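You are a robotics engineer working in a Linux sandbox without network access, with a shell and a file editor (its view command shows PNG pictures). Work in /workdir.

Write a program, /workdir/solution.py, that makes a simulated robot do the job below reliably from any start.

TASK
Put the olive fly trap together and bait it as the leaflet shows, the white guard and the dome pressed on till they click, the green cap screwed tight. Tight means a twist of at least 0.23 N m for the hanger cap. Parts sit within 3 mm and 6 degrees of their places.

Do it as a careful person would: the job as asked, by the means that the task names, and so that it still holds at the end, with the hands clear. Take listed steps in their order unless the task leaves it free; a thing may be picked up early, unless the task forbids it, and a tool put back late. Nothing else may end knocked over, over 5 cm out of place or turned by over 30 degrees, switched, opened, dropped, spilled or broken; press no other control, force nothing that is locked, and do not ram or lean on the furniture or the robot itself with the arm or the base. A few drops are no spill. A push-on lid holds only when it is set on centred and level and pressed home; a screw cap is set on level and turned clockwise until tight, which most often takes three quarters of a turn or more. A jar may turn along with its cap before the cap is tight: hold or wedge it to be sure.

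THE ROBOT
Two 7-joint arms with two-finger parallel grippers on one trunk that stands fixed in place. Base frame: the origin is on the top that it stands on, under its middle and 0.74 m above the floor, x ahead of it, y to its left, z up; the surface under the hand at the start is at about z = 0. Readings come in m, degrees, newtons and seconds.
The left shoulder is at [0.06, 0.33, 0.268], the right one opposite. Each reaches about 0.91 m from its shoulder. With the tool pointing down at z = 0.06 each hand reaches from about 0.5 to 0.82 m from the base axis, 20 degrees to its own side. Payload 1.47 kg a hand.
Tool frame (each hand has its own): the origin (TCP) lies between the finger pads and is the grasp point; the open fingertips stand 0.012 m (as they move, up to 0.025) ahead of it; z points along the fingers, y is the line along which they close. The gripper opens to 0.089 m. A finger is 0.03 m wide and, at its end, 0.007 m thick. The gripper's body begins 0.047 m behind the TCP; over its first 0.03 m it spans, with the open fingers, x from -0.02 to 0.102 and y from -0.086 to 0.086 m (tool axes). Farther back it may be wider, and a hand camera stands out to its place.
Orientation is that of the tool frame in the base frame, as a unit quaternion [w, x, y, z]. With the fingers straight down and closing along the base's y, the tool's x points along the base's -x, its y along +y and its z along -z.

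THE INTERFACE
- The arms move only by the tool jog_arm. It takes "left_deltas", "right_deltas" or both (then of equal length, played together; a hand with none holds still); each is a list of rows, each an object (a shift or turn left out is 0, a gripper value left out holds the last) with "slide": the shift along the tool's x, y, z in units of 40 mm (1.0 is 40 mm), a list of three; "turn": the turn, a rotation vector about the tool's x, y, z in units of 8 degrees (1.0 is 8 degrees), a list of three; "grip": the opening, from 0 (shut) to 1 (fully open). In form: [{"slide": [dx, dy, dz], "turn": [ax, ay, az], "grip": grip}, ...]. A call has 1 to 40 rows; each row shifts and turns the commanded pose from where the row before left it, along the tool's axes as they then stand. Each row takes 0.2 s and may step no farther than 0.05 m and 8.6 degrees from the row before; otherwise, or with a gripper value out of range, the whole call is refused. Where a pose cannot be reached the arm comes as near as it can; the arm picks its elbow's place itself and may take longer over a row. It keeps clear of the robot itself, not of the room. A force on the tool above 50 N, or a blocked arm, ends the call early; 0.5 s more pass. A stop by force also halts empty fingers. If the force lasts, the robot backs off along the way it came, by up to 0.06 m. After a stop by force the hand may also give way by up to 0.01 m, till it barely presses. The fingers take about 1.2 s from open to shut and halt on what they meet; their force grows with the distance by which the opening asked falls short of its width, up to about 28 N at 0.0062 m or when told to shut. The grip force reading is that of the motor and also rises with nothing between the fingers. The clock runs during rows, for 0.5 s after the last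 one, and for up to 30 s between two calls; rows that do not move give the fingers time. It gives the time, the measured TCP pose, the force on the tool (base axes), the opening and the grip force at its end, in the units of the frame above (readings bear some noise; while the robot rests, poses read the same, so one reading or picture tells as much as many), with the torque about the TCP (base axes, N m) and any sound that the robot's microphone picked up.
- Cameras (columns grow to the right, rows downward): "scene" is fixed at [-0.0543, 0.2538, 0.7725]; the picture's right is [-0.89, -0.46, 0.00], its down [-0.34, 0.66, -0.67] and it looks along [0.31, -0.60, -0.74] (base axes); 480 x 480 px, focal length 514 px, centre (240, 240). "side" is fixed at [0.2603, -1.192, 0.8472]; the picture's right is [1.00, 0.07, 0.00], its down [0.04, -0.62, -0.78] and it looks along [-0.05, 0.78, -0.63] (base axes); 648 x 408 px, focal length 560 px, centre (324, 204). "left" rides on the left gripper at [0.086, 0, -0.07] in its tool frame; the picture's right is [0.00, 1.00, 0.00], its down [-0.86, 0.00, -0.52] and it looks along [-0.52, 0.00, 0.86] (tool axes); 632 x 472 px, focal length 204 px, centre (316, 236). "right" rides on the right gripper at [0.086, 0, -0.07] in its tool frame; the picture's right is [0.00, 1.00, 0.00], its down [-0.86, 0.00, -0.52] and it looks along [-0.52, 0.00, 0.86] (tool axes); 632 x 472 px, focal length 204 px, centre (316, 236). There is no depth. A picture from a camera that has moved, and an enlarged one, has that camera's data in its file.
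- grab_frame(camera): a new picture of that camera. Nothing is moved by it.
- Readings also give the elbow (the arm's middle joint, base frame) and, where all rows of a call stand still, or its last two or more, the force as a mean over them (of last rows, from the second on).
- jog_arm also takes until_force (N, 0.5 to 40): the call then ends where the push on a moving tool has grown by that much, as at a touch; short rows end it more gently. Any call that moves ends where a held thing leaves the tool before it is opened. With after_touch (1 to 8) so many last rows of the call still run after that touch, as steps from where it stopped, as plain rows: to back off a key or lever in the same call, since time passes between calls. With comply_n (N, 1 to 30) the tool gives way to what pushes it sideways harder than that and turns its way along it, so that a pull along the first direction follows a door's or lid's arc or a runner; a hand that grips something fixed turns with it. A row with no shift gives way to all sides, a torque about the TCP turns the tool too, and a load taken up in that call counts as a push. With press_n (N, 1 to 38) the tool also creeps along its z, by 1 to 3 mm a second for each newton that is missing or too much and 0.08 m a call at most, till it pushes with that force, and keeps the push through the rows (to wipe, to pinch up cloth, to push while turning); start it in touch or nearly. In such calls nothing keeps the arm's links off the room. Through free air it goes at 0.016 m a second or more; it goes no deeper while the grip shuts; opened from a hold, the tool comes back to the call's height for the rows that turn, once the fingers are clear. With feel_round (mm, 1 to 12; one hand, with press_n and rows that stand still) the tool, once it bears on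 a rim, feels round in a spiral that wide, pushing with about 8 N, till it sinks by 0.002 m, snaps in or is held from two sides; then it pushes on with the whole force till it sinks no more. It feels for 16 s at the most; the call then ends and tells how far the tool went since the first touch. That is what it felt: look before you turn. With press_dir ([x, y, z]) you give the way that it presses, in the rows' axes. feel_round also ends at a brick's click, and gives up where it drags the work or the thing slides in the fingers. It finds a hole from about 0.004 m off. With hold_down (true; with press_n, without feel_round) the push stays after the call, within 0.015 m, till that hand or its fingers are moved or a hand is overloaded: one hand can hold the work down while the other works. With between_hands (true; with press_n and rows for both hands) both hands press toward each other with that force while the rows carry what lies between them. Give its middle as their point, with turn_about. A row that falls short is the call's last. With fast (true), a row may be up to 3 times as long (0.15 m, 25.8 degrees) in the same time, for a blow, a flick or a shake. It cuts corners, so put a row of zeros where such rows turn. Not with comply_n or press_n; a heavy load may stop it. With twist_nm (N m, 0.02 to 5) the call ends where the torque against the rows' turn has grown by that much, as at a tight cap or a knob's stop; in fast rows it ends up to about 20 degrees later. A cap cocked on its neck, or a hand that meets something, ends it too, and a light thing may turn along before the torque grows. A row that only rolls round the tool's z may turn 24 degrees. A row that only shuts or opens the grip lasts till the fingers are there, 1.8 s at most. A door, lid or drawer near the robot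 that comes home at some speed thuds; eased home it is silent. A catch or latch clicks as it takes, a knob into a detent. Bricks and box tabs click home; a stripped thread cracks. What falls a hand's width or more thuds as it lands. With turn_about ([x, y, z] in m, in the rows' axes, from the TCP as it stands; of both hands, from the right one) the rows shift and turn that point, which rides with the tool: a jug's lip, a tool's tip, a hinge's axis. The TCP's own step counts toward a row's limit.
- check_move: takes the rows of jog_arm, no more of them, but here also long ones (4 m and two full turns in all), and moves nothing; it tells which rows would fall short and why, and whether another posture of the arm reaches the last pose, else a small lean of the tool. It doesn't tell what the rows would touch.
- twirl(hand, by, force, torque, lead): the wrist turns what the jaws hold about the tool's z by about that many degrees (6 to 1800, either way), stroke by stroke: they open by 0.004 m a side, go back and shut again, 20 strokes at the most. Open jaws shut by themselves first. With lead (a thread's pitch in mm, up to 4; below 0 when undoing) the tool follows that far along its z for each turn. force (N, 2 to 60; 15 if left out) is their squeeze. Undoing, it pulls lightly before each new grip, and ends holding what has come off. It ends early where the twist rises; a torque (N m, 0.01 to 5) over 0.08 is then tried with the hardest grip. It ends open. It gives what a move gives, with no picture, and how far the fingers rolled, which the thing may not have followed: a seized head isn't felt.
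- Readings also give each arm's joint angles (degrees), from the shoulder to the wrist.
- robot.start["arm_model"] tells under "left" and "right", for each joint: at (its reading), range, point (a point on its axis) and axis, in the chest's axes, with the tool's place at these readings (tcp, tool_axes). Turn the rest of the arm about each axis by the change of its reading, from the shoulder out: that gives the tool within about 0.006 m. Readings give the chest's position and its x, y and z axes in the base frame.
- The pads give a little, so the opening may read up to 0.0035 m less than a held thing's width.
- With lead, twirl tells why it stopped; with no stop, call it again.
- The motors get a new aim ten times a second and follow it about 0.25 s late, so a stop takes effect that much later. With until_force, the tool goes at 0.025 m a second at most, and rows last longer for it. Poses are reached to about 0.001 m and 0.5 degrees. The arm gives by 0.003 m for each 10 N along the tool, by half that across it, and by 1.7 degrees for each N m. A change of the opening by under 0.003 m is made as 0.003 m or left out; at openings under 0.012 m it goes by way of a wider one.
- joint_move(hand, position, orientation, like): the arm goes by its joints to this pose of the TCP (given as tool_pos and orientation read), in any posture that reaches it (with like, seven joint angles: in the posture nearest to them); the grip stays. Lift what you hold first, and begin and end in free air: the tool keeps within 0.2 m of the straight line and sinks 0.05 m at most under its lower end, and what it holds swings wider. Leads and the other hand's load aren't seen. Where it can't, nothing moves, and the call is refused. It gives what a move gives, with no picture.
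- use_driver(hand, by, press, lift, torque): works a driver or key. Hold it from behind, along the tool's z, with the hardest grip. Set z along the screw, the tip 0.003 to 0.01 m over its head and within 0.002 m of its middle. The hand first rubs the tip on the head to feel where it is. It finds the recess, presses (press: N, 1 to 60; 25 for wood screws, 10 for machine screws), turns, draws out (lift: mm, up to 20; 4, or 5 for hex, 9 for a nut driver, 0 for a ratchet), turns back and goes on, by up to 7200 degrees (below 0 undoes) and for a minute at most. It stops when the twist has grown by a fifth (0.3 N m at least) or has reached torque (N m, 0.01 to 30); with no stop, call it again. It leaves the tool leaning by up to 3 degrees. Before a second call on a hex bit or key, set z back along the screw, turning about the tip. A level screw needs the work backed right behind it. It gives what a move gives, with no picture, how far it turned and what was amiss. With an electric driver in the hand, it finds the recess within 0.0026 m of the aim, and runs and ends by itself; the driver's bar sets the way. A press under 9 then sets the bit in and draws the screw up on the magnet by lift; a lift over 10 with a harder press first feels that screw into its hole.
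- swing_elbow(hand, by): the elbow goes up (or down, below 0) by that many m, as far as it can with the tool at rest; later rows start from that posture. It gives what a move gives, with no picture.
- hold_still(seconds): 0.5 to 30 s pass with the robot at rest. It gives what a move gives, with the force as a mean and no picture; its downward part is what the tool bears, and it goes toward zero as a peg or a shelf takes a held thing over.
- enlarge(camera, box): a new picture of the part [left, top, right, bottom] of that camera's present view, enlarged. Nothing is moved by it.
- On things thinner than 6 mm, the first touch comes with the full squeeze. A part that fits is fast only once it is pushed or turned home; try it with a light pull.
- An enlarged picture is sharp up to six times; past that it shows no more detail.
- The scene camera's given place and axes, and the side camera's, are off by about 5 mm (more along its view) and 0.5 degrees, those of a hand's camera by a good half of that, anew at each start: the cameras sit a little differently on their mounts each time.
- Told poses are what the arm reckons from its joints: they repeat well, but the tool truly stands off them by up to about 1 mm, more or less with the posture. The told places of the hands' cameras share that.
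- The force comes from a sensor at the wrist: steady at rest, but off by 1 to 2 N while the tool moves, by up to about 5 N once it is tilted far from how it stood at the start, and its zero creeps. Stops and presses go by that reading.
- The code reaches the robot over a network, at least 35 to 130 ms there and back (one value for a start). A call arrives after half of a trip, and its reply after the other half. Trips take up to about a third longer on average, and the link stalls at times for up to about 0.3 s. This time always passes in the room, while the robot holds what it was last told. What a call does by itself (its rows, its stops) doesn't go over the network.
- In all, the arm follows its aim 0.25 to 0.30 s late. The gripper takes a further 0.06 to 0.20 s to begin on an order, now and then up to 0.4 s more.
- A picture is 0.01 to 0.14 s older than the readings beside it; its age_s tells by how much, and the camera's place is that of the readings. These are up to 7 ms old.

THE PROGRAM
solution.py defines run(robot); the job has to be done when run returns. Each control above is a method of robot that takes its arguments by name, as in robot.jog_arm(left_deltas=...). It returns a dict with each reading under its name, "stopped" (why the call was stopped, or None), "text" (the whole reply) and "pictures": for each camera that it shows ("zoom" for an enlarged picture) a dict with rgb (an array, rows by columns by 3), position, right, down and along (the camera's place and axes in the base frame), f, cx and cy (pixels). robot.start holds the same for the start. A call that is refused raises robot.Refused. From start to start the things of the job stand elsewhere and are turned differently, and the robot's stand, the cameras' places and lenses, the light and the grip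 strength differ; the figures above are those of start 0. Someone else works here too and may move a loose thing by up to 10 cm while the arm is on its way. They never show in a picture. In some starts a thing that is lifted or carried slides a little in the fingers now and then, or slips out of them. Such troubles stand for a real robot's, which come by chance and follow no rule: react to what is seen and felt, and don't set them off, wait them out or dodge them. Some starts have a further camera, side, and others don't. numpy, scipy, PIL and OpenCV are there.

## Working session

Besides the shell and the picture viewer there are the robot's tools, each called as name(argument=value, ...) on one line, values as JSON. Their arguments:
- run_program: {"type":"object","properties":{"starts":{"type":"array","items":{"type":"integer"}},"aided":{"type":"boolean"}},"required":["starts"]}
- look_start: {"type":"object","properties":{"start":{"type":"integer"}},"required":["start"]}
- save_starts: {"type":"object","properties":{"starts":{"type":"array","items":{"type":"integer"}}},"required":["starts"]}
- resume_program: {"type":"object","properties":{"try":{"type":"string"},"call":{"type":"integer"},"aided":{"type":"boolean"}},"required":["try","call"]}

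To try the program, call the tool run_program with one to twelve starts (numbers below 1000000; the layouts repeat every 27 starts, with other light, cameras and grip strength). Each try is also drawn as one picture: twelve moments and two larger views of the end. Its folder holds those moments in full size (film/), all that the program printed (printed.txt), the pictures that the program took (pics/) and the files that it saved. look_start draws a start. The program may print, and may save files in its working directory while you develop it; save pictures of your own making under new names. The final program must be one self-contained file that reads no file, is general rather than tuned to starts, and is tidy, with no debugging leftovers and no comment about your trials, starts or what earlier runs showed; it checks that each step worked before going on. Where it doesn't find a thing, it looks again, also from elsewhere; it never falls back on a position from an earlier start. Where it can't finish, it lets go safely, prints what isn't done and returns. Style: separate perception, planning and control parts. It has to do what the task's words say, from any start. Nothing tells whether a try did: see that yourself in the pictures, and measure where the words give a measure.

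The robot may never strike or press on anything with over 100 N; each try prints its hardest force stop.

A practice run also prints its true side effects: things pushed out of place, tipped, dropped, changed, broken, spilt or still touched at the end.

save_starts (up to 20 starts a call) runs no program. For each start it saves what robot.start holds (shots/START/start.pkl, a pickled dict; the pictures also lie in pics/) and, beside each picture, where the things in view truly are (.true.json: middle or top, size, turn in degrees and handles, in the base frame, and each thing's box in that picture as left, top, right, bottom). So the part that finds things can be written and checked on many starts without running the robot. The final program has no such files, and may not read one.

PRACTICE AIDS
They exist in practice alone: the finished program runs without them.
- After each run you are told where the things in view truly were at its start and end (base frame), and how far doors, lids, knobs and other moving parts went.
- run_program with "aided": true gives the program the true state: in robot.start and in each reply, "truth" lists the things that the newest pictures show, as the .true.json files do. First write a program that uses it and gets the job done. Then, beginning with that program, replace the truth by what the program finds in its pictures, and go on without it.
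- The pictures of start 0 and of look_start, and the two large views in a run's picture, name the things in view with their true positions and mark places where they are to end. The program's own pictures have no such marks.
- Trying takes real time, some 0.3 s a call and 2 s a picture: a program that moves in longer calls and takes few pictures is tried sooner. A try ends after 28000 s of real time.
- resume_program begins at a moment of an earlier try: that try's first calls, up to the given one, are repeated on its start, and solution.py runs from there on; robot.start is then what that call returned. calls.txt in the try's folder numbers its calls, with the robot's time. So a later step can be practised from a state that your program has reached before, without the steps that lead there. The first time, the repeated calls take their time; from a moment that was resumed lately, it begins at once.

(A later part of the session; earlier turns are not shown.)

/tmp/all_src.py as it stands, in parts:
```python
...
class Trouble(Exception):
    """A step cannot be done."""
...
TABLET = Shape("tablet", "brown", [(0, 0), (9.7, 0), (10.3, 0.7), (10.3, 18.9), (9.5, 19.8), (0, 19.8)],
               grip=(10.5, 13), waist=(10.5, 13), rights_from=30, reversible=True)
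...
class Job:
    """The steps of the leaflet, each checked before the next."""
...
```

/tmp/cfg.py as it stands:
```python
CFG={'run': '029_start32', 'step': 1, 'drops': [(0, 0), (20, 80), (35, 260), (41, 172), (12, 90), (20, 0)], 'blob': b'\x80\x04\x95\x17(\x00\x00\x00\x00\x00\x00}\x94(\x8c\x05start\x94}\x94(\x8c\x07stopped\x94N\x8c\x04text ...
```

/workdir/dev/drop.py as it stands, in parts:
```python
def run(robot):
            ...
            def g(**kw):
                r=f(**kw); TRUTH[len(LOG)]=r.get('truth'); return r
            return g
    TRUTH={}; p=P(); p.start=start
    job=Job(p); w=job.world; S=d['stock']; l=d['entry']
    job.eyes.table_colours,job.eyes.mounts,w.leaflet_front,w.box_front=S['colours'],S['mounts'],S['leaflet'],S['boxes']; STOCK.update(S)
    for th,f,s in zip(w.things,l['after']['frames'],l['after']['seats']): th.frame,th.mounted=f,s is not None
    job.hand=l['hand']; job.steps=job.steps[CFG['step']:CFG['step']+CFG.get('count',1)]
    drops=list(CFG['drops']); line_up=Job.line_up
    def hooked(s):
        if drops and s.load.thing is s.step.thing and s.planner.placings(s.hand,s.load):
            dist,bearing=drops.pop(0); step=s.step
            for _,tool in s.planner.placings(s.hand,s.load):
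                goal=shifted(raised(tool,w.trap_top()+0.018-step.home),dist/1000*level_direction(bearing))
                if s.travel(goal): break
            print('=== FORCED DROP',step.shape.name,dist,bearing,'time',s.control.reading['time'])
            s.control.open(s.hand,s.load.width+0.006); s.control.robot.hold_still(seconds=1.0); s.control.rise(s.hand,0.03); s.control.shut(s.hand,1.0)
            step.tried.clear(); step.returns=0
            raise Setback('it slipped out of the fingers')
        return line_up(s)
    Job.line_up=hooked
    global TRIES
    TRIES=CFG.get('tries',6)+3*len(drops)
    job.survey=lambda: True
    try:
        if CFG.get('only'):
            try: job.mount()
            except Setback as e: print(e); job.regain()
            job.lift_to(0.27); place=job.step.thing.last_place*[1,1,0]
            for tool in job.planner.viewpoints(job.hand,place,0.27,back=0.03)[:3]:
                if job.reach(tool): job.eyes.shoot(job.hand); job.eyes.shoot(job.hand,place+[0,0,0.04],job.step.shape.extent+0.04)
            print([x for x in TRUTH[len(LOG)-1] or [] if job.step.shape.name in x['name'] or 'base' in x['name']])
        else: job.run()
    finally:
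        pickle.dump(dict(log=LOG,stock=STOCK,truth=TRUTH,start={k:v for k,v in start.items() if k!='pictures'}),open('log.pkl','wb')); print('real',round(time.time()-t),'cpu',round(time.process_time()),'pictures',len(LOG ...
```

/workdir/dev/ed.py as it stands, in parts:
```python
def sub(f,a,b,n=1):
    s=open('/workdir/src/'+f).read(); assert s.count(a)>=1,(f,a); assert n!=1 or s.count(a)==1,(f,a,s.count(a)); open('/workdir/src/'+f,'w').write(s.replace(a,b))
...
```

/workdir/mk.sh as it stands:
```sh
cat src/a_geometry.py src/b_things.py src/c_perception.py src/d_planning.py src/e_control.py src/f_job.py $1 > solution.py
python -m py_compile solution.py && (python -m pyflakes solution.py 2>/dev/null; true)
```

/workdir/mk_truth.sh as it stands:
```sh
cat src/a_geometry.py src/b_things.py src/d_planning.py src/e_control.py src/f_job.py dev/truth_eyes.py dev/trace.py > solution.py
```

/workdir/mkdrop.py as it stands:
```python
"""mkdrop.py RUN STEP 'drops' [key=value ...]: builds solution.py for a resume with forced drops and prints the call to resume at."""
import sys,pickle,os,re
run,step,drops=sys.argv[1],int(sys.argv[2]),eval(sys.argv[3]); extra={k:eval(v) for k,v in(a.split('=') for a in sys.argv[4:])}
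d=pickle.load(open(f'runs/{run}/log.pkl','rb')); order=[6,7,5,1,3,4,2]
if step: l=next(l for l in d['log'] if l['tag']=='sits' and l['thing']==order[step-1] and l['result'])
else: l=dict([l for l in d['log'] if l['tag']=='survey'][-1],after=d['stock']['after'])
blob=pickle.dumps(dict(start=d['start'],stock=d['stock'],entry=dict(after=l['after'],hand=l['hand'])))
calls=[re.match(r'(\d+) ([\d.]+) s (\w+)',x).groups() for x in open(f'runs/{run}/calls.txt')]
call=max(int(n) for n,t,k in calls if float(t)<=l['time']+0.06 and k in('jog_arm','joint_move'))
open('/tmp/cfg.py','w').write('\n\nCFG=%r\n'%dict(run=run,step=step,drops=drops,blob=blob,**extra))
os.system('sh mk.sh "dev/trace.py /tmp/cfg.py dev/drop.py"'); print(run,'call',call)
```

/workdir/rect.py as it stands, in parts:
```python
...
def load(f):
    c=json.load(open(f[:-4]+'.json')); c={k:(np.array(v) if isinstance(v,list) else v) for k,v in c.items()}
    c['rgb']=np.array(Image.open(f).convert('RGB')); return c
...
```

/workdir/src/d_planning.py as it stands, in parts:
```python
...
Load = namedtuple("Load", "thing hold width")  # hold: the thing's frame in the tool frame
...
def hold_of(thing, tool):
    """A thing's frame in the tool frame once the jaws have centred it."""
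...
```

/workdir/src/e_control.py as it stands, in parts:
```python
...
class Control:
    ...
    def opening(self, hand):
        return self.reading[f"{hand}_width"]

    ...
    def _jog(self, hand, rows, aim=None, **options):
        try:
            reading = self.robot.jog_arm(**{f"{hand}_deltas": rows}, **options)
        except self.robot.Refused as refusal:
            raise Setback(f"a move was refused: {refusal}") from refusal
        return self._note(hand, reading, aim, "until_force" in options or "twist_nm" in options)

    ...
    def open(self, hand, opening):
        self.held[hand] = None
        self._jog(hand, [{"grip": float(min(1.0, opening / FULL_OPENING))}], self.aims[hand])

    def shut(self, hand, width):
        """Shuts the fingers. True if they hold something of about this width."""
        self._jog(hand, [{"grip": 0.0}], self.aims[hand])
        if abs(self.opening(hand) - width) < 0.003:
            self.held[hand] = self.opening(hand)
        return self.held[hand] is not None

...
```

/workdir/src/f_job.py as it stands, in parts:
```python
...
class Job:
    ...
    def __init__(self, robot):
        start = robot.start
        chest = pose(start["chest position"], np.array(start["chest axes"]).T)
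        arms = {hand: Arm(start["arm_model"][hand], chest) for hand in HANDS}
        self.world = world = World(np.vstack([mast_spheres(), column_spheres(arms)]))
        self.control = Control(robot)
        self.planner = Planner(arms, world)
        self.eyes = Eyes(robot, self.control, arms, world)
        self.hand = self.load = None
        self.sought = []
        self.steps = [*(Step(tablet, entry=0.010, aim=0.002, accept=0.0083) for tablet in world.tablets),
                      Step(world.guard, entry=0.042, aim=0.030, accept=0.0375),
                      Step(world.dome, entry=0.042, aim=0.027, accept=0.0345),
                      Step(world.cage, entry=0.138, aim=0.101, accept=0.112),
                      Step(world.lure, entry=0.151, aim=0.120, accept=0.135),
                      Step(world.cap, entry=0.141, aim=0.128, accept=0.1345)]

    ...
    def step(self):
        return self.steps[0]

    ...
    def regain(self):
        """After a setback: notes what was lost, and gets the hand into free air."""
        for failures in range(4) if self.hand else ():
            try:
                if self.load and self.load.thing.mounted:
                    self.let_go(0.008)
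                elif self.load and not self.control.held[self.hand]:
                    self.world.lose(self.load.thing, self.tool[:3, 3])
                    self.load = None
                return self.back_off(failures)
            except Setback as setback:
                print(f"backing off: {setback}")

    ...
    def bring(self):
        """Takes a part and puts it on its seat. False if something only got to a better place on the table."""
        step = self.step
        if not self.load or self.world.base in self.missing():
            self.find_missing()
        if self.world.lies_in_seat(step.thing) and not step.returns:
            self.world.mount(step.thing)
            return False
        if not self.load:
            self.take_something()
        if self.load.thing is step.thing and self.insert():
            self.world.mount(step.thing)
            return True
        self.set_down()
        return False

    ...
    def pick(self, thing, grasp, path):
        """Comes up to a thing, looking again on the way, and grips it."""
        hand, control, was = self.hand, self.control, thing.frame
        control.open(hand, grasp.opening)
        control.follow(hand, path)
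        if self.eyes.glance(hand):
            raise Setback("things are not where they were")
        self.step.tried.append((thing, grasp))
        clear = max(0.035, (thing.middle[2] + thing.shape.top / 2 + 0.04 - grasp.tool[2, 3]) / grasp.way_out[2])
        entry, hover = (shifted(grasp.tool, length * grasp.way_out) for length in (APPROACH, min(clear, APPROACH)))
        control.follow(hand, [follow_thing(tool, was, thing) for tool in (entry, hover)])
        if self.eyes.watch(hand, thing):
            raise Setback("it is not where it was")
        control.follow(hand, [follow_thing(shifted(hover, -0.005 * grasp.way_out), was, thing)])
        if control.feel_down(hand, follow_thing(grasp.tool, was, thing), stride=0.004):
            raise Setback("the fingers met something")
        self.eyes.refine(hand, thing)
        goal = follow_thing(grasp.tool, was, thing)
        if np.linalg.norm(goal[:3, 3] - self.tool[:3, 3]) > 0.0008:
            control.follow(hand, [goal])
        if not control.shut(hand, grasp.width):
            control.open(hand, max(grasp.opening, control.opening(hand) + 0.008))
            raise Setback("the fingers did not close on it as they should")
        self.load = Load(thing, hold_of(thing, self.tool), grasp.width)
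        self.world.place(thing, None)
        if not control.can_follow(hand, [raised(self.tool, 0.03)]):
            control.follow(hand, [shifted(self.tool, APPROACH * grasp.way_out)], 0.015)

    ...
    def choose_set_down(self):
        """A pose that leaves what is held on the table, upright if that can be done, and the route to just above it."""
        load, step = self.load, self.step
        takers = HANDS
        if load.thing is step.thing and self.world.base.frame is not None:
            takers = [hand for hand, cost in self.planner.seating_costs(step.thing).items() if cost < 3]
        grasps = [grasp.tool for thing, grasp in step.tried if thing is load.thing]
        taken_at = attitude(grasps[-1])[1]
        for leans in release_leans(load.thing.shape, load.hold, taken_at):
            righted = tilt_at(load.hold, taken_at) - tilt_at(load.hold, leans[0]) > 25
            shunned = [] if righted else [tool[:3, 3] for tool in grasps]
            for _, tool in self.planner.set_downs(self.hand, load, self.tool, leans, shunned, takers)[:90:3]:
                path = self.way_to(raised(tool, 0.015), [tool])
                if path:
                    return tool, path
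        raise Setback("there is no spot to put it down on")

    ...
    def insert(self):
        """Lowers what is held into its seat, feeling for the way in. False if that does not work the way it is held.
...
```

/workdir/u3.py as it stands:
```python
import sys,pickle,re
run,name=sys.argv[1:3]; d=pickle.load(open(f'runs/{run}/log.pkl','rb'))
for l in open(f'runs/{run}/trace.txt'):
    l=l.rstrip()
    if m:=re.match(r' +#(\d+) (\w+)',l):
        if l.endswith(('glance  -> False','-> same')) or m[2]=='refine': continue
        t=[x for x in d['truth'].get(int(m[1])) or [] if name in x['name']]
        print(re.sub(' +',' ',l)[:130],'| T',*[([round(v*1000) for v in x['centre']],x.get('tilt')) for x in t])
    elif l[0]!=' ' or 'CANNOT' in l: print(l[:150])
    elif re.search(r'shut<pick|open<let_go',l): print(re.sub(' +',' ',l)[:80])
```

```bash
cd /workdir && python u3.py 043_start32 tablet | grep -v -- 'watch.*-> False' | cut -c1-150; python mkdrop.py 029_start32 4 '[(0,0),(8,80),(15,260),(25,172),(50,90)]'
```

```text
 #0 glance -> False base [-0.8, -2.0, 0.0] turn 0 | T ([179, 145, 10], 0) ([230, 9, 14], 0)
 97.7 r shut<pick<take_something p[183.4, 147.0, 38.7] y-165 l 0 w20.5 F[-0.1, 0
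=== FORCED DROP tablet 0 0 time 100.2
tablet: it slipped out of the fingers
 #3 glance -> True base [1.2, 1.6, 0.0] turn 0; tablet at [151.0, 18.0, 14.0] tilt 0 h 0 | T ([150, 18, 14], 0) ([230, 9, 14], 0)
 #6 watch tablet -> True tablet [-0.4, -0.8, 0.4] turn 90 | T ([150, 18, 14], 0) ([230, 9, 14], 0)
tablet: it is not where it was
 147.1 r shut<pick<take_something p[153.8, 18.6, 36.3] y-184 l -0 w20.5 F[0.2, 0
 157.2 r open<let_go<release p[404.0, 220.0, 32.1] y-184 l -0 w33.2 F[-0.3, 0.3,
 #12 watch tablet -> True tablet [-0.2, 0.4, -0.4] turn 90 | T ([400, 221, 10], 0) ([230, 9, 14], 0)
tablet: it is not where it was
 182.2 r shut<pick<take_something p[405.3, 220.5, 37.7] y-180 l -0 w20.5 F[-0.3,
=== FORCED DROP tablet 20 80 time 186.5
tablet: it slipped out of the fingers
 #16 glance -> True tablet at [177.0, 47.0, 14.0] tilt 90 h 128 | T ([177, 47, 14], 90) ([230, 9, 14], 0)
 210.4 r shut<pick<take_something p[177.0, 48.6, 35.8] y -68 l 0 w24.0 F[0.0, -0
 219.9 r open<let_go<release p[398.9, 220.0, 31.9] y -8 l 0 w32.4 F[-0.1, 0.0, -
 241.5 r shut<pick<take_something p[394.7, 219.7, 32.3] y-175 l-30 w20.0 F[0.0, 
 250.6 r open<let_go<release p[408.8, 207.0, 29.6] y-234 l 30 w32.7 F[0.0, 0.5, 
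 #27 watch tablet -> True tablet [0.7, -0.3, 0.4] turn 119 | T ([402, 216, 10], 90) ([230, 9, 14], 0)
tablet: it is not where it was
 284.3 l shut<pick<take_something p[392.0, 208.4, 31.1] y-143 l-20 w20.5 F[-0.5,
 292.3 l open<let_go<release p[344.2, 290.9, 34.3] y-113 l 40 w33.2 F[1.0, -0.3,
 #32 glance -> False tablet [1.0, 1.9, 0.0] turn 0 | T ([343, 287, 10], 180) ([230, 9, 14], 0)
 307.5 l shut<pick<take_something p[346.8, 284.6, 37.8] y-210 l -0 w20.5 F[0.3, 
=== FORCED DROP tablet 35 260 time 312.7
tablet: it slipped out of the fingers
 #35 glance -> True tablet at [167.0, -17.0, 14.0] tilt 0 h 0 | T ([167, -16, 14], 0) ([230, 9, 14], 0)
 #37 glance -> False dome [2.4, -2.0, 0.0] turn 0 | T ([167, -16, 14], 0) ([230, 9, 14], 0)
 335.7 l shut<pick<take_something p[166.9, -15.3, 42.0] y 54 l -0 w20.5 F[0.3, -
 344.5 l open<let_go<release p[371.2, -79.4, 37.7] y 84 l -0 w33.2 F[0.1, -0.2, 
 #41 glance -> False dome [-2.7, -0.3, 0.0] turn 0 | T ([372, -80, 10], 0) ([230, 9, 14], 0)
 358.3 l shut<pick<take_something p[372.5, -84.7, 38.0] y-240 l 0 w20.5 F[0.3, 0
=== FORCED DROP tablet 41 172 time 362.2
tablet: it slipped out of the fingers
 #45 watch tablet -> True tablet [-1.5, -0.6, -0.4] turn 104 | T ([108, 18, 10], 0) ([230, 9, 14], 0)
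 #44 glance -> True tablet at [109.0, 17.0, 10.0] tilt 0 h 0 | T ([108, 18, 10], 0) ([230, 9, 14], 0)
 393.2 r shut<pick<take_something p[186.3, 7.7, 60.9] y-120 l 10 w32.7 F[0.2, -0
 400.3 r open<let_go<release p[217.4, 94.9, 60.5] y-120 l 10 w46.7 F[0.4, -0.1, 
 422.1 l shut<pick<take_something p[108.3, 17.5, 31.3] y-195 l 30 w20.5 F[1.1, 0
 430.7 l open<let_go<release p[160.8, -110.1, 31.2] y-165 l 30 w33.2 F[1.1, 0.3,
 #53 glance -> False dome [2.4, 1.2, 0.0] turn 0 | T ([161, -110, 10], 0) ([261, 97, 14], 0)
 447.3 l shut<pick<take_something p[162.2, -114.0, 38.7] y-255 l 0 w20.5 F[0.2, 
=== FORCED DROP tablet 12 90 time 450.8
tablet: it slipped out of the fingers
 #57 watch tablet -> True tablet [0.4, -0.6, 0.4] turn 131 | T ([210, 136, 14], 90) ([261, 97, 14], 0)
 #56 glance -> True tablet at [211.0, 136.0, 14.0] tilt 90 h 71 | T ([210, 136, 14], 90) ([261, 97, 14], 0)
 480.0 r shut<pick<take_something p[210.5, 135.7, 36.1] y -75 l 0 w26.7 F[0.1, -
tablet: the fingers did not close on it as they should
 503.7 l shut<pick<take_something p[209.6, 135.6, 35.8] y-254 l 0 w26.7 F[-0.1, 
tablet: the fingers did not close on it as they should
 527.5 r shut<pick<take_something p[210.8, 135.8, 36.2] y -73 l -0 w26.7 F[0.4, 
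tablet: the fingers did not close on it as they should
tablet: the arm fell short
   CANNOT right [0.21  0.136 0.25 ] [-73.  -0.] right hand would fall short: row 1, 2 (row 1: the arm would meet the other arm; short by 0.014 m and 0
   CANNOT right [0.21  0.136 0.236] [-73.  -0.] right hand would fall short: row 1 (row 1: the arm would meet the other arm; short by 0.014 m and 0.0 
 550.3 l shut<pick<take_something p[210.3, 135.8, 35.8] y-253 l -0 w26.7 F[0.5, 
tablet: the fingers did not close on it as they should
 572.8 r shut<pick<take_something p[210.6, 135.2, 36.7] y -74 l 0 w26.7 F[0.2, -
tablet: the fingers did not close on it as they should
tablet: the arm fell short
   CANNOT right [0.211 0.136 0.25 ] [-74.   0.] right hand would fall short: row 1, 2 (row 1: the arm would meet the other arm; short by 0.013 m and 0
   CANNOT right [0.211 0.136 0.237] [-74.   0.] right hand would fall short: row 1 (row 1: the arm would meet the other arm; short by 0.013 m and 0.0 
 594.9 l shut<pick<take_something p[209.6, 135.8, 36.1] y-254 l 0 w26.7 F[0.4, -
tablet: the fingers did not close on it as they should
 617.9 r shut<pick<take_something p[210.9, 135.6, 36.1] y-253 l -0 w26.7 F[0.3, 
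tablet: the fingers did not close on it as they should
Stopped: tablet did not work out. Not done: tablet.
real 466 cpu 28 pictures 79
029_start32 call 135
```

```bash
cd /workdir && grep -A14 ' 527.5 r' runs/043_start32/trace.txt | cut -c1-260
```

```text
   527.5 r shut<pick<take_something     p[210.8, 135.8, 36.2] y -73 l -0 w26.7 F[0.4, 0.1, 0.5] Tz0.02 q3 2 q6 34 q7 -33  
   528.8 r open<pick<take_something     p[210.8, 135.8, 36.1] y -73 l -0 w34.3 F[0.3, 0.1, -0.2] Tz0.02 q3 2 q6 34 q7 -33  
tablet: the fingers did not close on it as they should
   530.5 r back_off<regain              p[210.3, 135.5, 106.4] y -73 l -0 w34.3 F[0.2, 0.2, -0.2] Tz0.01 q3 4 q6 44 q7 -34  
   532.7 r lift_to<back_off<regain      p[210.5, 135.2, 200.1] y -73 l -0 w34.3 F[0.7, 0.2, -0.3] Tz0.02 q3 5 q6 59 q7 -34  
   534.0 r lift_to<leap<rest            p[210.5, 135.5, 222.6] y -73 l -0 w34.3 F[0.3, 0.2, -0.4] Tz0.02 q3 5 q6 63 q7 -34  {'right hand out of reach, approached as far as the arm can': 'row 3 (row 3: the arm would meet the other arm; short by 0.013 m and 0.0 
tablet: the arm fell short
   CANNOT right [0.21  0.136 0.25 ] [-73.  -0.] right hand would fall short: row 1, 2 (row 1: the arm would meet the other arm; short by 0.014 m and 0.0 degrees; another posture of the arm reaches the last pose)
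   CANNOT right [0.21  0.136 0.236] [-73.  -0.] right hand would fall short: row 1 (row 1: the arm would meet the other arm; short by 0.014 m and 0.0 degrees; another posture of the arm reaches the last pose)
   538.3 r leap<rest<use                p[179.3, -658.6, 350.0] y-250 l  0 w34.3 F[0.5, 0.0, -0.1] Tz0.02 q3 -2 q6 84 q7 1  
   541.5 l leap<way_to_grasp<take_something p[210.1, 135.2, 199.8] y-254 l  0 w34.3 F[0.2, 0.1, -0.3] Tz0.01 q3 0 q6 67 q7 -22  
   542.6 l open<pick<take_something     p[210.2, 135.4, 200.0] y-254 l -0 w28.4 F[0.1, -0.1, -0.3] Tz0.00 q3 0 q6 67 q7 -22  
   543.4 l pick<take_something<bring    p[210.2, 135.4, 200.0] y-254 l -0 w28.4 F[0.1, 0.1, -0.4] Tz0.00 q3 0 q6 67 q7 -22  
     #67 glance  -> False  
   545.5 l pick<take_something<bring    p[210.9, 135.9, 71.2] y-254 l  0 w28.4 F[0.1, -0.2, -0.4] Tz0.01 q3 0 q6 36 q7 -22  
```

resume_program(try="029_start32", call=135, aided=true)

```text
start 32: the program ran to its end; ended at 262 s after 64 calls; force stops 0; side effects: none; picture: runs/044_start32/film.png
truly, at the start (base frame, m): fly trap base middle [0.189, 0.013, 0.021], turned 173.0 degrees; bait tablet middle [0.179, 0.145, 0.01], turned 30.0 degrees; bait tablet middle [0.419, 0.224, 0.01], turned -7.0 degrees; lure cage middle [0.229, 0.317, 0.024], turned 8.0 degrees; scent lure middle [0.308, 0.187, 0.026], turned -68.0 degrees; bee guard middle [0.381, 0.064, 0.007], turned 107.0 degrees; trap dome middle [0.295, -0.208, 0.054], turned 154.0 degrees; hanger cap middle [0.258, -0.379, 0.025], turned -148.0 degrees; fly trap leaflet middle [0.598, -0.001, 0.133], turned -94.0 degrees; left harvest box middle [0.59, 0.44, 0.038], turned -92.0 degrees; right harvest box middle [0.59, -0.44, 0.038], turned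 -88.0 degrees
truly, at the end (base frame, m): fly trap base middle [0.19, 0.015, 0.021], turned 173.0 degrees; bait tablet middle [0.149, 0.02, 0.014], turned 8.0 degrees; bait tablet middle [0.23, 0.01, 0.014], turned -105.0 degrees; lure cage middle [0.19, 0.015, 0.129], turned 12.0 degrees; scent lure middle [0.308, 0.187, 0.026], turned -68.0 degrees; bee guard middle [0.19, 0.015, 0.04], turned 153.0 degrees; trap dome middle [0.19, 0.015, 0.085], turned -176.0 degrees; hanger cap middle [0.258, -0.379, 0.025], turned -148.0 degrees
=== FORCED DROP lure cage 0 0 time 238.4
lure cage: it slipped out of the fingers
The trap is put together and baited.
real 64 cpu 5 pictures 11
```

```bash
cd /workdir && cat > /tmp/e.py <<'EOF'
exec(open('dev/ed.py').read())
sub('e_control.py','''    def shut(self, hand, width):
        """Shuts the fingers. True if they hold something of about this width."""
        self._jog(hand, [{"grip": 0.0}], self.aims[hand])
        if abs(self.opening(hand) - width) < 0.003:
''','''    def shut(self, hand, width, excess=0.003):
        """Shuts the fingers. True if they hold something of about this width."""
        self._jog(hand, [{"grip": 0.0}], self.aims[hand])
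        if -0.003 < self.opening(hand) - width < excess:
''')
sub('f_job.py','''        if not control.shut(hand, grasp.width):
''','''        askew = thing.shape is TABLET and thing.tilt > 20
        if not control.shut(hand, grasp.width, 0.008 if askew else 0.003):
''')
sub('f_job.py','''        self.load = Load(thing, hold_of(thing, self.tool), grasp.width)
''','''        self.load, self.stalls = Load(thing, hold_of(thing, self.tool), grasp.width), 0
''')
sub('f_job.py','''        self.sought = []
''','''        self.stalls = 0  # setbacks with the present load in the hand
        self.sought = []
''')
sub('f_job.py','''        """After a setback: notes what was lost, and gets the hand into free air."""
''','''        """After a setback: notes what was lost, and gets the hand into free air."""
        self.stalls += 1
''')
sub('f_job.py','if self.load.thing is step.thing and self.insert():','if self.load.thing is step.thing and self.stalls < 3 and self.insert():')
sub('f_job.py','shunned, takers)[:90:3]:','shunned, takers)[2 * self.stalls:90:3]:')
EOF
python /tmp/e.py;  python mkdrop.py 029_start32 4 '[(25,172),(50,90),(15,260),(11,10),(8,80),(5,200)]'
```

```text
029_start32 call 135
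```

resume_program(try="029_start32", call=135, aided=true)

```text
start 32: the program ran to its end; ended at 1049 s after 684 calls; force stops 0; side effects: none; picture: runs/045_start32/film.png
truly, at the start (base frame, m): fly trap base middle [0.189, 0.013, 0.021], turned 173.0 degrees; bait tablet middle [0.179, 0.145, 0.01], turned 30.0 degrees; bait tablet middle [0.419, 0.224, 0.01], turned -7.0 degrees; lure cage middle [0.229, 0.317, 0.024], turned 8.0 degrees; scent lure middle [0.308, 0.187, 0.026], turned -68.0 degrees; bee guard middle [0.381, 0.064, 0.007], turned 107.0 degrees; trap dome middle [0.295, -0.208, 0.054], turned 154.0 degrees; hanger cap middle [0.258, -0.379, 0.025], turned -148.0 degrees; fly trap leaflet middle [0.598, -0.001, 0.133], turned -94.0 degrees; left harvest box middle [0.59, 0.44, 0.038], turned -92.0 degrees; right harvest box middle [0.59, -0.44, 0.038], turned -88.0 degrees
truly, at the end (base frame, m): fly trap base middle [0.19, 0.016, 0.021], turned 173.0 degrees; bait tablet middle [0.149, 0.02, 0.014], turned 8.0 degrees; bait tablet middle [0.23, 0.01, 0.014], turned -105.0 degrees; lure cage middle [0.104, 0.048, 0.016], turned 59.0 degrees; scent lure middle [0.308, 0.187, 0.026], turned -68.0 degrees; bee guard middle [0.19, 0.016, 0.04], turned 153.0 degrees; trap dome middle [0.311, -0.202, 0.054], turned -176.0 degrees; hanger cap middle [0.258, -0.379, 0.025], turned -148.0 degrees
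=== FORCED DROP lure cage 25 172 time 237.8
lure cage: it slipped out of the fingers
lure cage: things are not where they were
lure cage: things are not where they were
lure cage: things are not where they were
lure cage: things are not where they were
lure cage: things are not where they were
lure cage: things are not where they were
lure cage: things are not where they were
lure cage: things are not where they were
lure cage: things are not where they were
lure cage: things are not where they were
lure cage: things are not where they were
lure cage: things are not where they were
lure cage: things are not where they were
lure cage: things are not where they were
lure cage: things are not where they were
lure cage: things are not where they were
lure cage: things are not where they were
lure cage: things are not where they were
lure cage: things are not where they were
lure cage: things are not where they were
lure cage: things are not where they were
Stopped: lure cage did not work out. Not done: lure cage.
real 797 cpu 152 pictures 276
```

```bash
cd /workdir && python u3.py 045_start32 cage | grep -v -- 'watch.*-> False' | cut -c1-130
```

```text
 201.4 l shut<pick<take_something p[235.8, 316.4, 45.4] y-180 l 20 w35.1 F[0.7, 
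 208.6 l open<let_go<release p[347.7, 275.8, 45.3] y-210 l 20 w48.1 F[0.5, 0.2, 
 233.0 r shut<pick<take_something p[342.3, 279.3, 63.1] y-165 l -0 w25.7 F[-0.1,
=== FORCED DROP lure cage 25 172 time 237.8
lure cage: it slipped out of the fingers
 #7 glance -> True lure cage at [104.0, 48.0, 16.0] tilt 82 h 148 | T ([104, 48, 16], 81)
 263.2 l shut<pick<take_something p[186.1, 9.2, 144.5] y 60 l 0 w39.2 F[-0.1, -0
 272.8 l open<let_go<release p[306.3, -207.1, 132.4] y 60 l -0 w50.5 F[0.1, -0.2
 #13 glance -> True base LOST | T ([104, 48, 16], 81)
lure cage: things are not where they were
 #15 watch lure cage -> True lure cage [22.4, 1.1, 0.0] turn 119 | T ([104, 48, 16], 81)
 #14 glance -> True lure cage [0.4, -0.3, 0.0] turn 1 | T ([104, 48, 16], 81)
 #23 glance -> True base at [315.0, -232.0, 21.0] tilt 0 h 0 | T ([104, 48, 16], 81)
 #25 glance -> True base LOST | T ([104, 48, 16], 81)
lure cage: things are not where they were
 #26 glance -> True lure cage LOST | T ([104, 48, 16], 81)
 #27 glance -> True lure cage at [110.0, 45.0, 23.0] tilt 0 h 0 | T ([104, 48, 16], 81)
 #30 watch base -> True base LOST | T ([104, 48, 16], 81)
 #36 glance -> True base at [316.0, -232.0, 21.0] tilt 0 h 0 | T ([104, 48, 16], 81)
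 #38 glance -> True lure cage [-5.9, 3.4, -7.1] turn 87 | T ([104, 48, 16], 81)
lure cage: things are not where they were
 #40 glance -> True base LOST | T ([104, 48, 16], 81)
lure cage: things are not where they were
 #42 watch lure cage -> True lure cage [21.7, -17.5, -7.1] turn 87 | T ([104, 48, 16], 81)
 #41 glance -> True lure cage [0.5, -0.3, 0.0] turn 1 | T ([104, 48, 16], 81)
 #45 watch base -> True base LOST | T ([104, 48, 16], 81)
 #55 watch base -> True base LOST | T ([104, 48, 16], 81)
 #57 watch base -> True base LOST | T ([104, 48, 16], 81)
 #58 glance -> True base at [317.0, -196.0, 21.0] tilt 0 h 0 | T ([104, 48, 16], 81)
 #60 glance -> True base LOST | T ([104, 48, 16], 81)
lure cage: things are not where they were
 #62 watch base -> True base LOST | T ([104, 48, 16], 81)
 #63 watch lure cage -> True lure cage [20.0, -14.4, -7.1] turn 87 | T ([104, 48, 16], 81)
 #61 glance -> True lure cage [-0.2, -0.1, 0.0] turn 0 | T ([104, 48, 16], 81)
 #65 watch base -> True base LOST | T ([104, 48, 16], 81)
 #67 watch base -> True base LOST | T ([104, 48, 16], 81)
 #73 glance -> True base at [315.0, -232.0, 21.0] tilt 0 h 0 | T ([104, 48, 16], 81)
 #75 glance -> True base LOST | T ([104, 48, 16], 81)
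lure cage: things are not where they were
 #77 watch lure cage -> True lure cage [21.3, -17.1, -7.1] turn 87 | T ([104, 48, 16], 81)
 #76 glance -> True lure cage [-0.2, 0.1, 0.0] turn 0 | T ([104, 48, 16], 81)
 #80 watch base -> True base LOST | T ([104, 48, 16], 81)
 #90 watch base -> True base LOST | T ([104, 48, 16], 81)
 #92 watch base -> True base LOST | T ([104, 48, 16], 81)
 #93 glance -> True base at [317.0, -196.0, 21.0] tilt 0 h 0 | T ([104, 48, 16], 81)
 #95 glance -> True base LOST | T ([104, 48, 16], 81)
lure cage: things are not where they were
 #97 watch base -> True base LOST | T ([104, 48, 16], 81)
 #98 watch lure cage -> True lure cage [19.2, -13.9, -7.1] turn 87 | T ([104, 48, 16], 81)
 #96 glance -> True lure cage [0.5, -0.3, 0.0] turn 0 | T ([104, 48, 16], 81)
 #100 watch base -> True base LOST | T ([104, 48, 16], 81)
 #102 watch base -> True base LOST | T ([104, 48, 16], 81)
 #108 glance -> True base at [316.0, -232.0, 21.0] tilt 0 h 0 | T ([104, 48, 16], 81)
 #110 glance -> True base LOST | T ([104, 48, 16], 81)
lure cage: things are not where they were
 #112 watch lure cage -> True lure cage [21.6, -16.7, -7.1] turn 87 | T ([104, 48, 16], 81)
 #111 glance -> True lure cage [-0.2, 0.4, 0.0] turn 0 | T ([104, 48, 16], 81)
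 #115 watch base -> True base LOST | T ([104, 48, 16], 81)
 #121 glance -> True base at [315.0, -232.0, 21.0] tilt 0 h 0 | T ([104, 48, 16], 81)
 #123 glance -> True base LOST | T ([104, 48, 16], 81)
lure cage: things are not where they were
 #124 glance -> True lure cage LOST | T ([104, 48, 16], 81)
 #125 glance -> True lure cage at [110.0, 46.0, 23.0] tilt 0 h 0 | T ([104, 48, 16], 81)
 #128 watch base -> True base LOST | T ([104, 48, 16], 81)
 #134 glance -> True base at [315.0, -232.0, 21.0] tilt 0 h 0 | T ([104, 48, 16], 81)
 #136 glance -> True lure cage [-6.6, 2.4, -7.1] turn 87 | T ([104, 48, 16], 81)
lure cage: things are not where they were
 #138 glance -> True base LOST | T ([104, 48, 16], 81)
lure cage: things are not where they were
 #140 watch lure cage -> True lure cage [20.3, -16.7, -7.1] turn 87 | T ([104, 48, 16], 81)
 #139 glance -> True lure cage [0.5, -0.3, 0.0] turn 0 | T ([104, 48, 16], 81)
 #143 watch base -> True base LOST | T ([104, 48, 16], 81)
 #149 glance -> True base at [315.0, -232.0, 21.0] tilt 0 h 0 | T ([104, 48, 16], 81)
 #151 glance -> True base LOST | T ([104, 48, 16], 81)
lure cage: things are not where they were
 #153 watch lure cage -> True lure cage [20.9, -16.4, -7.1] turn 87 | T ([104, 48, 16], 81)
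 #152 glance -> True lure cage [-0.1, 0.1, 0.0] turn 0 | T ([104, 48, 16], 81)
 #156 watch base -> True base LOST | T ([104, 48, 16], 81)
 #162 glance -> True base at [315.0, -232.0, 21.0] tilt 0 h 0 | T ([104, 48, 16], 81)
 #164 glance -> True base LOST | T ([104, 48, 16], 81)
lure cage: things are not where they were
 #166 watch lure cage -> True lure cage [21.0, -16.7, -7.1] turn 87 | T ([104, 48, 16], 81)
 #165 glance -> True lure cage [-0.2, 0.2, 0.0] turn 0 | T ([104, 48, 16], 81)
 #169 watch base -> True base LOST | T ([104, 48, 16], 81)
 #179 watch base -> True base LOST | T ([104, 48, 16], 81)
 #181 watch base -> True base LOST | T ([104, 48, 16], 81)
 #182 glance -> True base at [317.0, -195.0, 21.0] tilt 0 h 0 | T ([104, 48, 16], 81)
 #184 glance -> True base LOST | T ([104, 48, 16], 81)
lure cage: things are not where they were
 #186 watch base -> True base LOST | T ([104, 48, 16], 81)
 #188 watch base -> True base LOST | T ([104, 48, 16], 81)
 #190 watch base -> True base LOST | T ([104, 48, 16], 81)
 #196 glance -> True base at [316.0, -232.0, 21.0] tilt 0 h 0 | T ([104, 48, 16], 81)
 #198 glance -> True base LOST | T ([104, 48, 16], 81)
lure cage: things are not where they were
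 #200 watch lure cage -> True lure cage [21.2, -16.8, -7.1] turn 87 | T ([104, 48, 16], 81)
 #199 glance -> True lure cage [0.5, -0.2, 0.0] turn 0 | T ([104, 48, 16], 81)
 #203 watch base -> True base LOST | T ([104, 48, 16], 81)
 #209 glance -> True base at [315.0, -232.0, 21.0] tilt 0 h 0 | T ([104, 48, 16], 81)
 #211 glance -> True base LOST | T ([104, 48, 16], 81)
lure cage: things are not where they were
 #212 glance -> True lure cage LOST | T ([104, 48, 16], 81)
 #213 glance -> True lure cage at [109.0, 46.0, 23.0] tilt 0 h 0 | T ([104, 48, 16], 81)
 #216 watch base -> True base LOST | T ([104, 48, 16], 81)
 #226 watch base -> True base LOST | T ([104, 48, 16], 81)
 #225 glance -> True lure cage LOST | T ([104, 48, 16], 81)
 #228 watch base -> True base LOST | T ([104, 48, 16], 81)
 #229 watch lure cage -> True lure cage [6.8, 9.4, 0.0] turn 46 | T ([104, 48, 16], 81)
 #227 glance -> True lure cage at [104.0, 46.0, 16.0] tilt 82 h 147 | T ([104, 48, 16], 81)
 #230 glance -> True base at [317.0, -195.0, 21.0] tilt 0 h 0 | T ([104, 48, 16], 81)
 #232 glance -> True base LOST; lure cage [0.1, 2.2, 0.0] turn 1 | T ([104, 48, 16], 81)
lure cage: things are not where they were
 #234 watch base -> True base LOST | T ([104, 48, 16], 81)
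 #235 watch lure cage -> True lure cage [18.4, -13.4, -7.1] turn 87 | T ([104, 48, 16], 81)
 #233 glance -> True lure cage [-0.2, 0.3, 0.0] turn 0 | T ([104, 48, 16], 81)
 #237 watch base -> True base LOST | T ([104, 48, 16], 81)
 #239 watch base -> True base LOST | T ([104, 48, 16], 81)
 #245 glance -> True base at [315.0, -232.0, 21.0] tilt 0 h 0 | T ([104, 48, 16], 81)
 #247 glance -> True base LOST | T ([104, 48, 16], 81)
lure cage: things are not where they were
 #249 watch lure cage -> True lure cage [20.0, -15.6, -7.1] turn 87 | T ([104, 48, 16], 81)
 #248 glance -> True lure cage [0.0, -0.1, 0.0] turn 0 | T ([104, 48, 16], 81)
 #252 watch base -> True base LOST | T ([104, 48, 16], 81)
 #258 glance -> True base at [315.0, -232.0, 21.0] tilt 0 h 0 | T ([104, 48, 16], 81)
 #260 glance -> True base LOST | T ([104, 48, 16], 81)
lure cage: things are not where they were
 #261 glance -> True lure cage LOST | T ([104, 48, 16], 81)
 #262 glance -> True lure cage at [110.0, 44.0, 23.0] tilt 0 h 0 | T ([104, 48, 16], 81)
 #265 watch base -> True base LOST | T ([104, 48, 16], 81)
 #271 glance -> True base at [316.0, -232.0, 21.0] tilt 0 h 0 | T ([104, 48, 16], 81)
 #273 glance -> True lure cage [-6.0, 4.7, -7.1] turn 87 | T ([104, 48, 16], 81)
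lure cage: things are not where they were
 #275 glance -> True base LOST | T ([104, 48, 16], 81)
lure cage: things are not where they were
Stopped: lure cage did not work out. Not done: lure cage.
real 797 cpu 152 pictures 276
```

```bash
cd /workdir && ls runs/029_start32 runs/045_start32; grep -n 'press_till_click' runs/029_start*/trace.txt | cut -c10-230 | sed 's/q3.*q7 [-0-9]*//; s/press_till_click<press_home//' | head -70; sed -n '125,137p' runs/029_start32/calls.txt | cut -c1-200;  sed -n '125,137p' runs/045_start32/calls.txt | cut -c1-200; grep -A3 ' 263.2 l' runs/045_start32/trace.txt | cut -c1-200
```

```text
runs/029_start32:
calls.txt
film
film.png
log.pkl
pics
printed.txt
solution.py
trace.txt

runs/045_start32:
calls.txt
film
film.png
log.pkl
pics
printed.txt
solution.py
trace.txt
start28/trace.txt:104:   182.6 r feel_down< p[356.2, 279.2, 72.3] y-180 l  0 w19.1 F[-0.1, 0.0, 0.1] Tz0.00  stopped in row 12 (right hand): the force on the tool changed by as m
start28/trace.txt:132:   220.4 r feel_down< p[358.3, 282.5, 164.5] y-180 l  0 w24.4 F[-0.2, 0.5, -0.4] Tz0.00  stopped in row 13 (right hand): the force on the tool changed by a
start28/trace.txt:133:   224.4 r feel_down< p[357.6, 283.0, 163.3] y-180 l -0 w24.8 F[-0.7, -0.2, 1.0] Tz0.00  stopped in row 17 (right hand): the force on the tool changed by a
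start30/trace.txt:100:   178.0 r feel_down< p[285.2, 43.8, 73.7] y-180 l  0 w15.2 F[0.4, -0.2, 0.8] Tz0.00  stopped in row 9 (right hand): the force on the tool changed by as mu
start30/trace.txt:101:   180.6 r feel_down< p[287.0, 46.4, 72.6] y-180 l -0 w24.7 F[0.4, 0.2, 0.3] Tz0.02  stopped in row 10 (right hand): the force on the tool changed by as mu
start30/trace.txt:147:   247.5 l feel_down< p[287.0, 47.7, 163.5] y  90 l -0 w24.7 F[-0.2, -0.2, 2.1] Tz-0.02  stopped in row 8 (left hand): the force on the tool changed by as
start30/trace.txt:148:   250.6 l feel_down< p[287.4, 47.3, 162.3] y  90 l -0 w25.1 F[0.0, 0.0, 1.5] Tz-0.01  stopped in row 12 (left hand): the force on the tool changed by as 
start31/trace.txt:125:   203.6 r feel_down< p[224.4, -82.0, 73.1] y-120 l -0 w15.7 F[-0.5, 0.0, 2.0] Tz-0.01  stopped in row 7 (right hand): the force on the tool changed by as 
start31/trace.txt:126:   206.0 r feel_down< p[225.0, -82.7, 72.0] y-120 l -0 w25.3 F[-0.3, -0.1, 0.3] Tz-0.01  stopped in row 9 (right hand): the force on the tool changed by as
start31/trace.txt:172:   264.9 l feel_down< p[223.2, -78.8, 164.9] y-255 l -0 w24.8 F[-0.3, -0.3, 2.6] Tz0.00  stopped in row 10 (left hand): the force on the tool changed by as 
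start31/trace.txt:173:   268.1 l feel_down< p[224.1, -81.3, 164.0] y-255 l -1 w25.3 F[-0.4, 0.8, 2.5] Tz-0.01  stopped in row 13 (left hand): the force on the tool changed by as 
start32/trace.txt:79:   141.0 r feel_down< p[188.1, 14.2, 73.9] y-120 l  0 w19.7 F[0.0, 0.4, 2.3] Tz0.00  stopped in row 8 (right hand): the force on the tool changed by as much 
start32/trace.txt:80:   143.4 r feel_down< p[188.1, 13.7, 72.5] y-120 l -0 w24.8 F[0.5, 0.0, 0.5] Tz0.00  stopped in row 9 (right hand): the force on the tool changed by as much 
start32/trace.txt:107:   184.4 l feel_down< p[189.9, 15.2, 164.2] y-255 l -0 w19.2 F[0.1, -0.4, 0.0] Tz-0.01  stopped in row 9 (left hand): the force on the tool changed by as mu
start33/trace.txt:119:   202.8 l feel_down< p[220.8, 171.0, 73.5] y-225 l  0 w25.2 F[-0.4, 0.3, 2.3] Tz-0.01  stopped in row 7 (left hand): the force on the tool changed by as 
start33/trace.txt:120:   205.1 l feel_down< p[220.6, 170.7, 72.8] y-225 l  0 w21.6 F[-0.3, 0.0, 0.3] Tz-0.01  stopped in row 9 (left hand): the force on the tool changed by as 
start33/trace.txt:148:   244.4 r feel_down< p[224.3, 171.8, 164.6] y-180 l  0 w24.8 F[0.2, -0.4, 1.6] Tz0.01  stopped in row 10 (right hand): the force on the tool changed by as
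start33/trace.txt:149:   247.8 r feel_down< p[225.5, 174.4, 163.7] y-180 l -0 w24.8 F[0.3, -0.2, 0.1] Tz0.00  stopped in row 14 (right hand): the force on the tool changed by as
start34/trace.txt:122:   209.2 r feel_down< p[313.0, 173.8, 72.3] y-180 l -0 w24.8 F[-0.2, -0.7, 1.2] Tz0.00  stopped in row 11 (right hand): the force on the tool changed by as
start34/trace.txt:148:   248.1 r feel_down< p[315.5, 174.7, 164.8] y-180 l  0 w24.8 F[-0.2, 0.0, 1.8] Tz0.00  stopped in row 10 (right hand): the force on the tool changed by as
start34/trace.txt:149:   251.4 r feel_down< p[314.8, 174.9, 163.5] y-180 l -0 w24.8 F[-0.8, 0.1, 1.9] Tz0.01  stopped in row 13 (right hand): the force on the tool changed by as
start35/trace.txt:116:   202.8 l feel_down< p[313.2, 180.7, 72.5] y-270 l  0 w19.2 F[0.6, 0.4, -0.3] Tz-0.01  stopped in row 7 (left hand): the force on the tool changed by as
start35/trace.txt:143:   243.1 r feel_down< p[314.6, 182.4, 164.8] y-180 l -0 w25.2 F[0.2, -0.1, 1.4] Tz0.01  stopped in row 11 (right hand): the force on the tool changed by as
start35/trace.txt:144:   246.5 r feel_down< p[315.9, 185.4, 163.6] y-180 l -0 w25.2 F[0.2, -0.8, 1.9] Tz0.01  stopped in row 14 (right hand): the force on the tool changed by as
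start36/trace.txt:130:   212.8 l feel_down< p[281.7, 159.1, 72.7] y-225 l -0 w25.1 F[0.3, -0.9, 0.9] Tz0.00  stopped in row 8 (left hand): the force on the tool changed by as m
start36/trace.txt:158:   253.7 r feel_down< p[283.7, 159.6, 164.2] y-135 l -0 w24.8 F[-0.6, 1.0, -0.1] Tz0.01  stopped in row 10 (right hand): the force on the tool changed by a
start37/trace.txt:137:   237.8 r feel_down< p[181.0, 84.7, 72.1] y-105 l -0 w25.3 F[0.7, 0.1, 0.7] Tz0.00  stopped in row 8 (right hand): the force on the tool changed by as much
start37/trace.txt:182:   300.7 r feel_down< p[182.5, 85.9, 164.2] y-135 l -0 w28.9 F[0.1, 0.0, -0.6] Tz0.01  stopped in row 9 (right hand): the force on the tool changed by as m
start37/trace.txt:183:   303.6 r feel_down< p[182.5, 88.2, 164.5] y-135 l -0 w20.3 F[-0.4, 0.3, 2.5] Tz0.00  stopped in row 12 (right hand): the force on the tool changed by as 
start37/trace.txt:184:   307.2 r feel_down< p[183.9, 92.0, 162.7] y-135 l -1 w24.3 F[-0.7, -0.1, 2.1] Tz0.00  stopped in row 15 (right hand): the force on the tool changed by as
start38/trace.txt:144:   239.0 r feel_down< p[310.4, -178.8, 73.9] y-165 l -0 w25.2 F[0.2, 0.4, 0.7] Tz-0.02  stopped in row 7 (right hand): the force on the tool changed by as
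start38/trace.txt:145:   241.4 r feel_down< p[310.0, -178.5, 72.7] y-165 l  0 w25.5 F[0.7, 0.2, -0.1] Tz-0.01  stopped in row 9 (right hand): the force on the tool changed by a
start38/trace.txt:171:   275.1 r feel_down< p[310.5, -177.4, 163.8] y-180 l -0 w25.2 F[0.3, 0.3, 0.5] Tz0.00  stopped in row 8 (right hand): the force on the tool changed by as 
start39/trace.txt:122:   214.8 l feel_down< p[272.8, 181.7, 72.9] y-150 l  0 w20.5 F[0.5, -0.3, -0.1] Tz0.01  stopped in row 7 (left hand): the force on the tool changed by as 
start39/trace.txt:150:   254.8 r feel_down< p[275.1, 184.2, 165.2] y-135 l  0 w24.4 F[-0.8, -0.5, 1.6] Tz0.01  stopped in row 11 (right hand): the force on the tool changed by as
start39/trace.txt:151:   258.4 r feel_down< p[275.9, 186.7, 164.0] y-135 l -0 w24.4 F[-0.5, -0.9, 1.8] Tz-0.01  stopped in row 15 (right hand): the force on the tool changed by a
start40/trace.txt:129:   199.7 r feel_down< p[308.2, 190.8, 71.9] y-180 l -0 w24.8 F[-0.1, -1.0, 1.3] Tz-0.01  stopped in row 10 (right hand): the force on the tool changed by 
start40/trace.txt:175:   267.9 l feel_down< p[309.3, 190.3, 163.9] y  90 l  0 w24.8 F[0.2, 0.5, 0.1] Tz-0.01  stopped in row 9 (left hand): the force on the tool changed by as 
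125 170.8 s jog_arm
126 172.0 s jog_arm
127 173.0 s jog_arm
128 175.3 s jog_arm
129 176.6 s jog_arm
130 177.8 s jog_arm
131 179.2 s jog_arm
132 180.0 s jog_arm
133 182.0 s jog_arm
134 184.4 s jog_arm
135 185.7 s jog_arm
136 185.8 s enlarge
137 187.0 s check_move
125 170.8 s jog_arm
126 172.0 s jog_arm
127 173.0 s jog_arm
128 175.3 s jog_arm
129 176.6 s jog_arm
130 177.8 s jog_arm
131 179.2 s jog_arm
132 180.0 s jog_arm
133 182.0 s jog_arm
134 184.4 s jog_arm
135 185.5 s jog_arm
136 186.6 s hold_still
137 186.7 s grab_frame
   263.2 l shut<pick<take_something     p[186.1, 9.2, 144.5] y  60 l  0 w39.2 F[-0.1, -0.2, 0.2] Tz0.00 q3 2 q6 48 q7 -52  
   268.0 l set_down<bring<mount         p[306.2, -206.7, 159.3] y  60 l  0 w39.2 F[-0.1, -0.2, -0.3] Tz-0.01 q3 -0 q6 61 q7 -55  
     #12 hold base -> same  
   271.6 l feel_down<release<set_down   p[306.1, -207.2, 132.3] y  60 l -0 w39.2 F[0.2, -0.1, -0.6] Tz0.00 q3 0 q6 57 q7 -55  
```

```bash
cd /workdir && grep ' 184.4 l' runs/029_start32/trace.txt | cut -c200-400; python - <<'EOF'
s=open('dev/drop.py').read()
s=s.replace("drops=list(CFG['drops']); line_up=Job.line_up","alld=CFG['drops'] if isinstance(CFG['drops'],dict) else {job.step.shape.name:CFG['drops']}; line_up=Job.line_up")
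s=s.replace("    def hooked(s):\n","    def hooked(s):\n        drops=alld.get(s.step.shape.name)\n").replace("3*len(drops)","3*max(map(len,alld.values()))")
s=s.replace("    job.survey=lambda: True\n","""    job.survey=lambda: True
    regain=Job.regain; N=[0]
    def regain2(s):
        N[0]+=1
        if N[0]>7: raise Trouble('too many setbacks in a row')
        return regain(s)
    Job.regain=regain2
""").replace("step.tried.clear(); step.returns=0","step.tried.clear(); step.returns=0; N[0]=0")
open('dev/drop.py','w').write(s)
EOF
python mkdrop.py 029_start32 3 '{"lure cage":[(25,172),(50,90),(15,260),(11,10),(8,80),(5,200)]}' count=2
```

```text
ch as was asked; the c {'heard': 'snap'}
029_start32 call 103
```

resume_program(try="029_start32", call=103, aided=true)

```text
start 32: the program ran to its end; ended at 514 s after 287 calls; force stops 0; side effects: none; picture: runs/046_start32/film.png
truly, at the start (base frame, m): fly trap base middle [0.189, 0.013, 0.021], turned 173.0 degrees; bait tablet middle [0.179, 0.145, 0.01], turned 30.0 degrees; bait tablet middle [0.419, 0.224, 0.01], turned -7.0 degrees; lure cage middle [0.229, 0.317, 0.024], turned 8.0 degrees; scent lure middle [0.308, 0.187, 0.026], turned -68.0 degrees; bee guard middle [0.381, 0.064, 0.007], turned 107.0 degrees; trap dome middle [0.295, -0.208, 0.054], turned 154.0 degrees; hanger cap middle [0.258, -0.379, 0.025], turned -148.0 degrees; fly trap leaflet middle [0.598, -0.001, 0.133], turned -94.0 degrees; left harvest box middle [0.59, 0.44, 0.038], turned -92.0 degrees; right harvest box middle [0.59, -0.44, 0.038], turned -88.0 degrees
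truly, at the end (base frame, m): fly trap base middle [0.19, 0.02, 0.021], turned 173.0 degrees; bait tablet middle [0.15, 0.025, 0.014], turned 8.0 degrees; bait tablet middle [0.23, 0.015, 0.014], turned -104.0 degrees; lure cage middle [0.187, 0.006, 0.162], turned -168.0 degrees; scent lure middle [0.308, 0.187, 0.026], turned -68.0 degrees; bee guard middle [0.19, 0.02, 0.04], turned 152.0 degrees; trap dome middle [0.19, 0.02, 0.084], turned -166.0 degrees; hanger cap middle [0.258, -0.379, 0.025], turned -148.0 degrees
dome: it slipped out of the fingers
=== FORCED DROP lure cage 25 172 time 267.7
lure cage: it slipped out of the fingers
lure cage: the arm fell short
=== FORCED DROP lure cage 50 90 time 370.0
lure cage: it slipped out of the fingers
=== FORCED DROP lure cage 15 260 time 455.0
lure cage: it slipped out of the fingers
lure cage: things are not where they were
lure cage: no hand can take it where it is
lure cage: no hand can take it where it is
lure cage: no hand can take it where it is
lure cage: no hand can take it where it is
lure cage: no hand can take it where it is
lure cage: no hand can take it where it is
Stopped: too many setbacks in a row. Not done: lure cage.
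real 367 cpu 50 pictures 56
```

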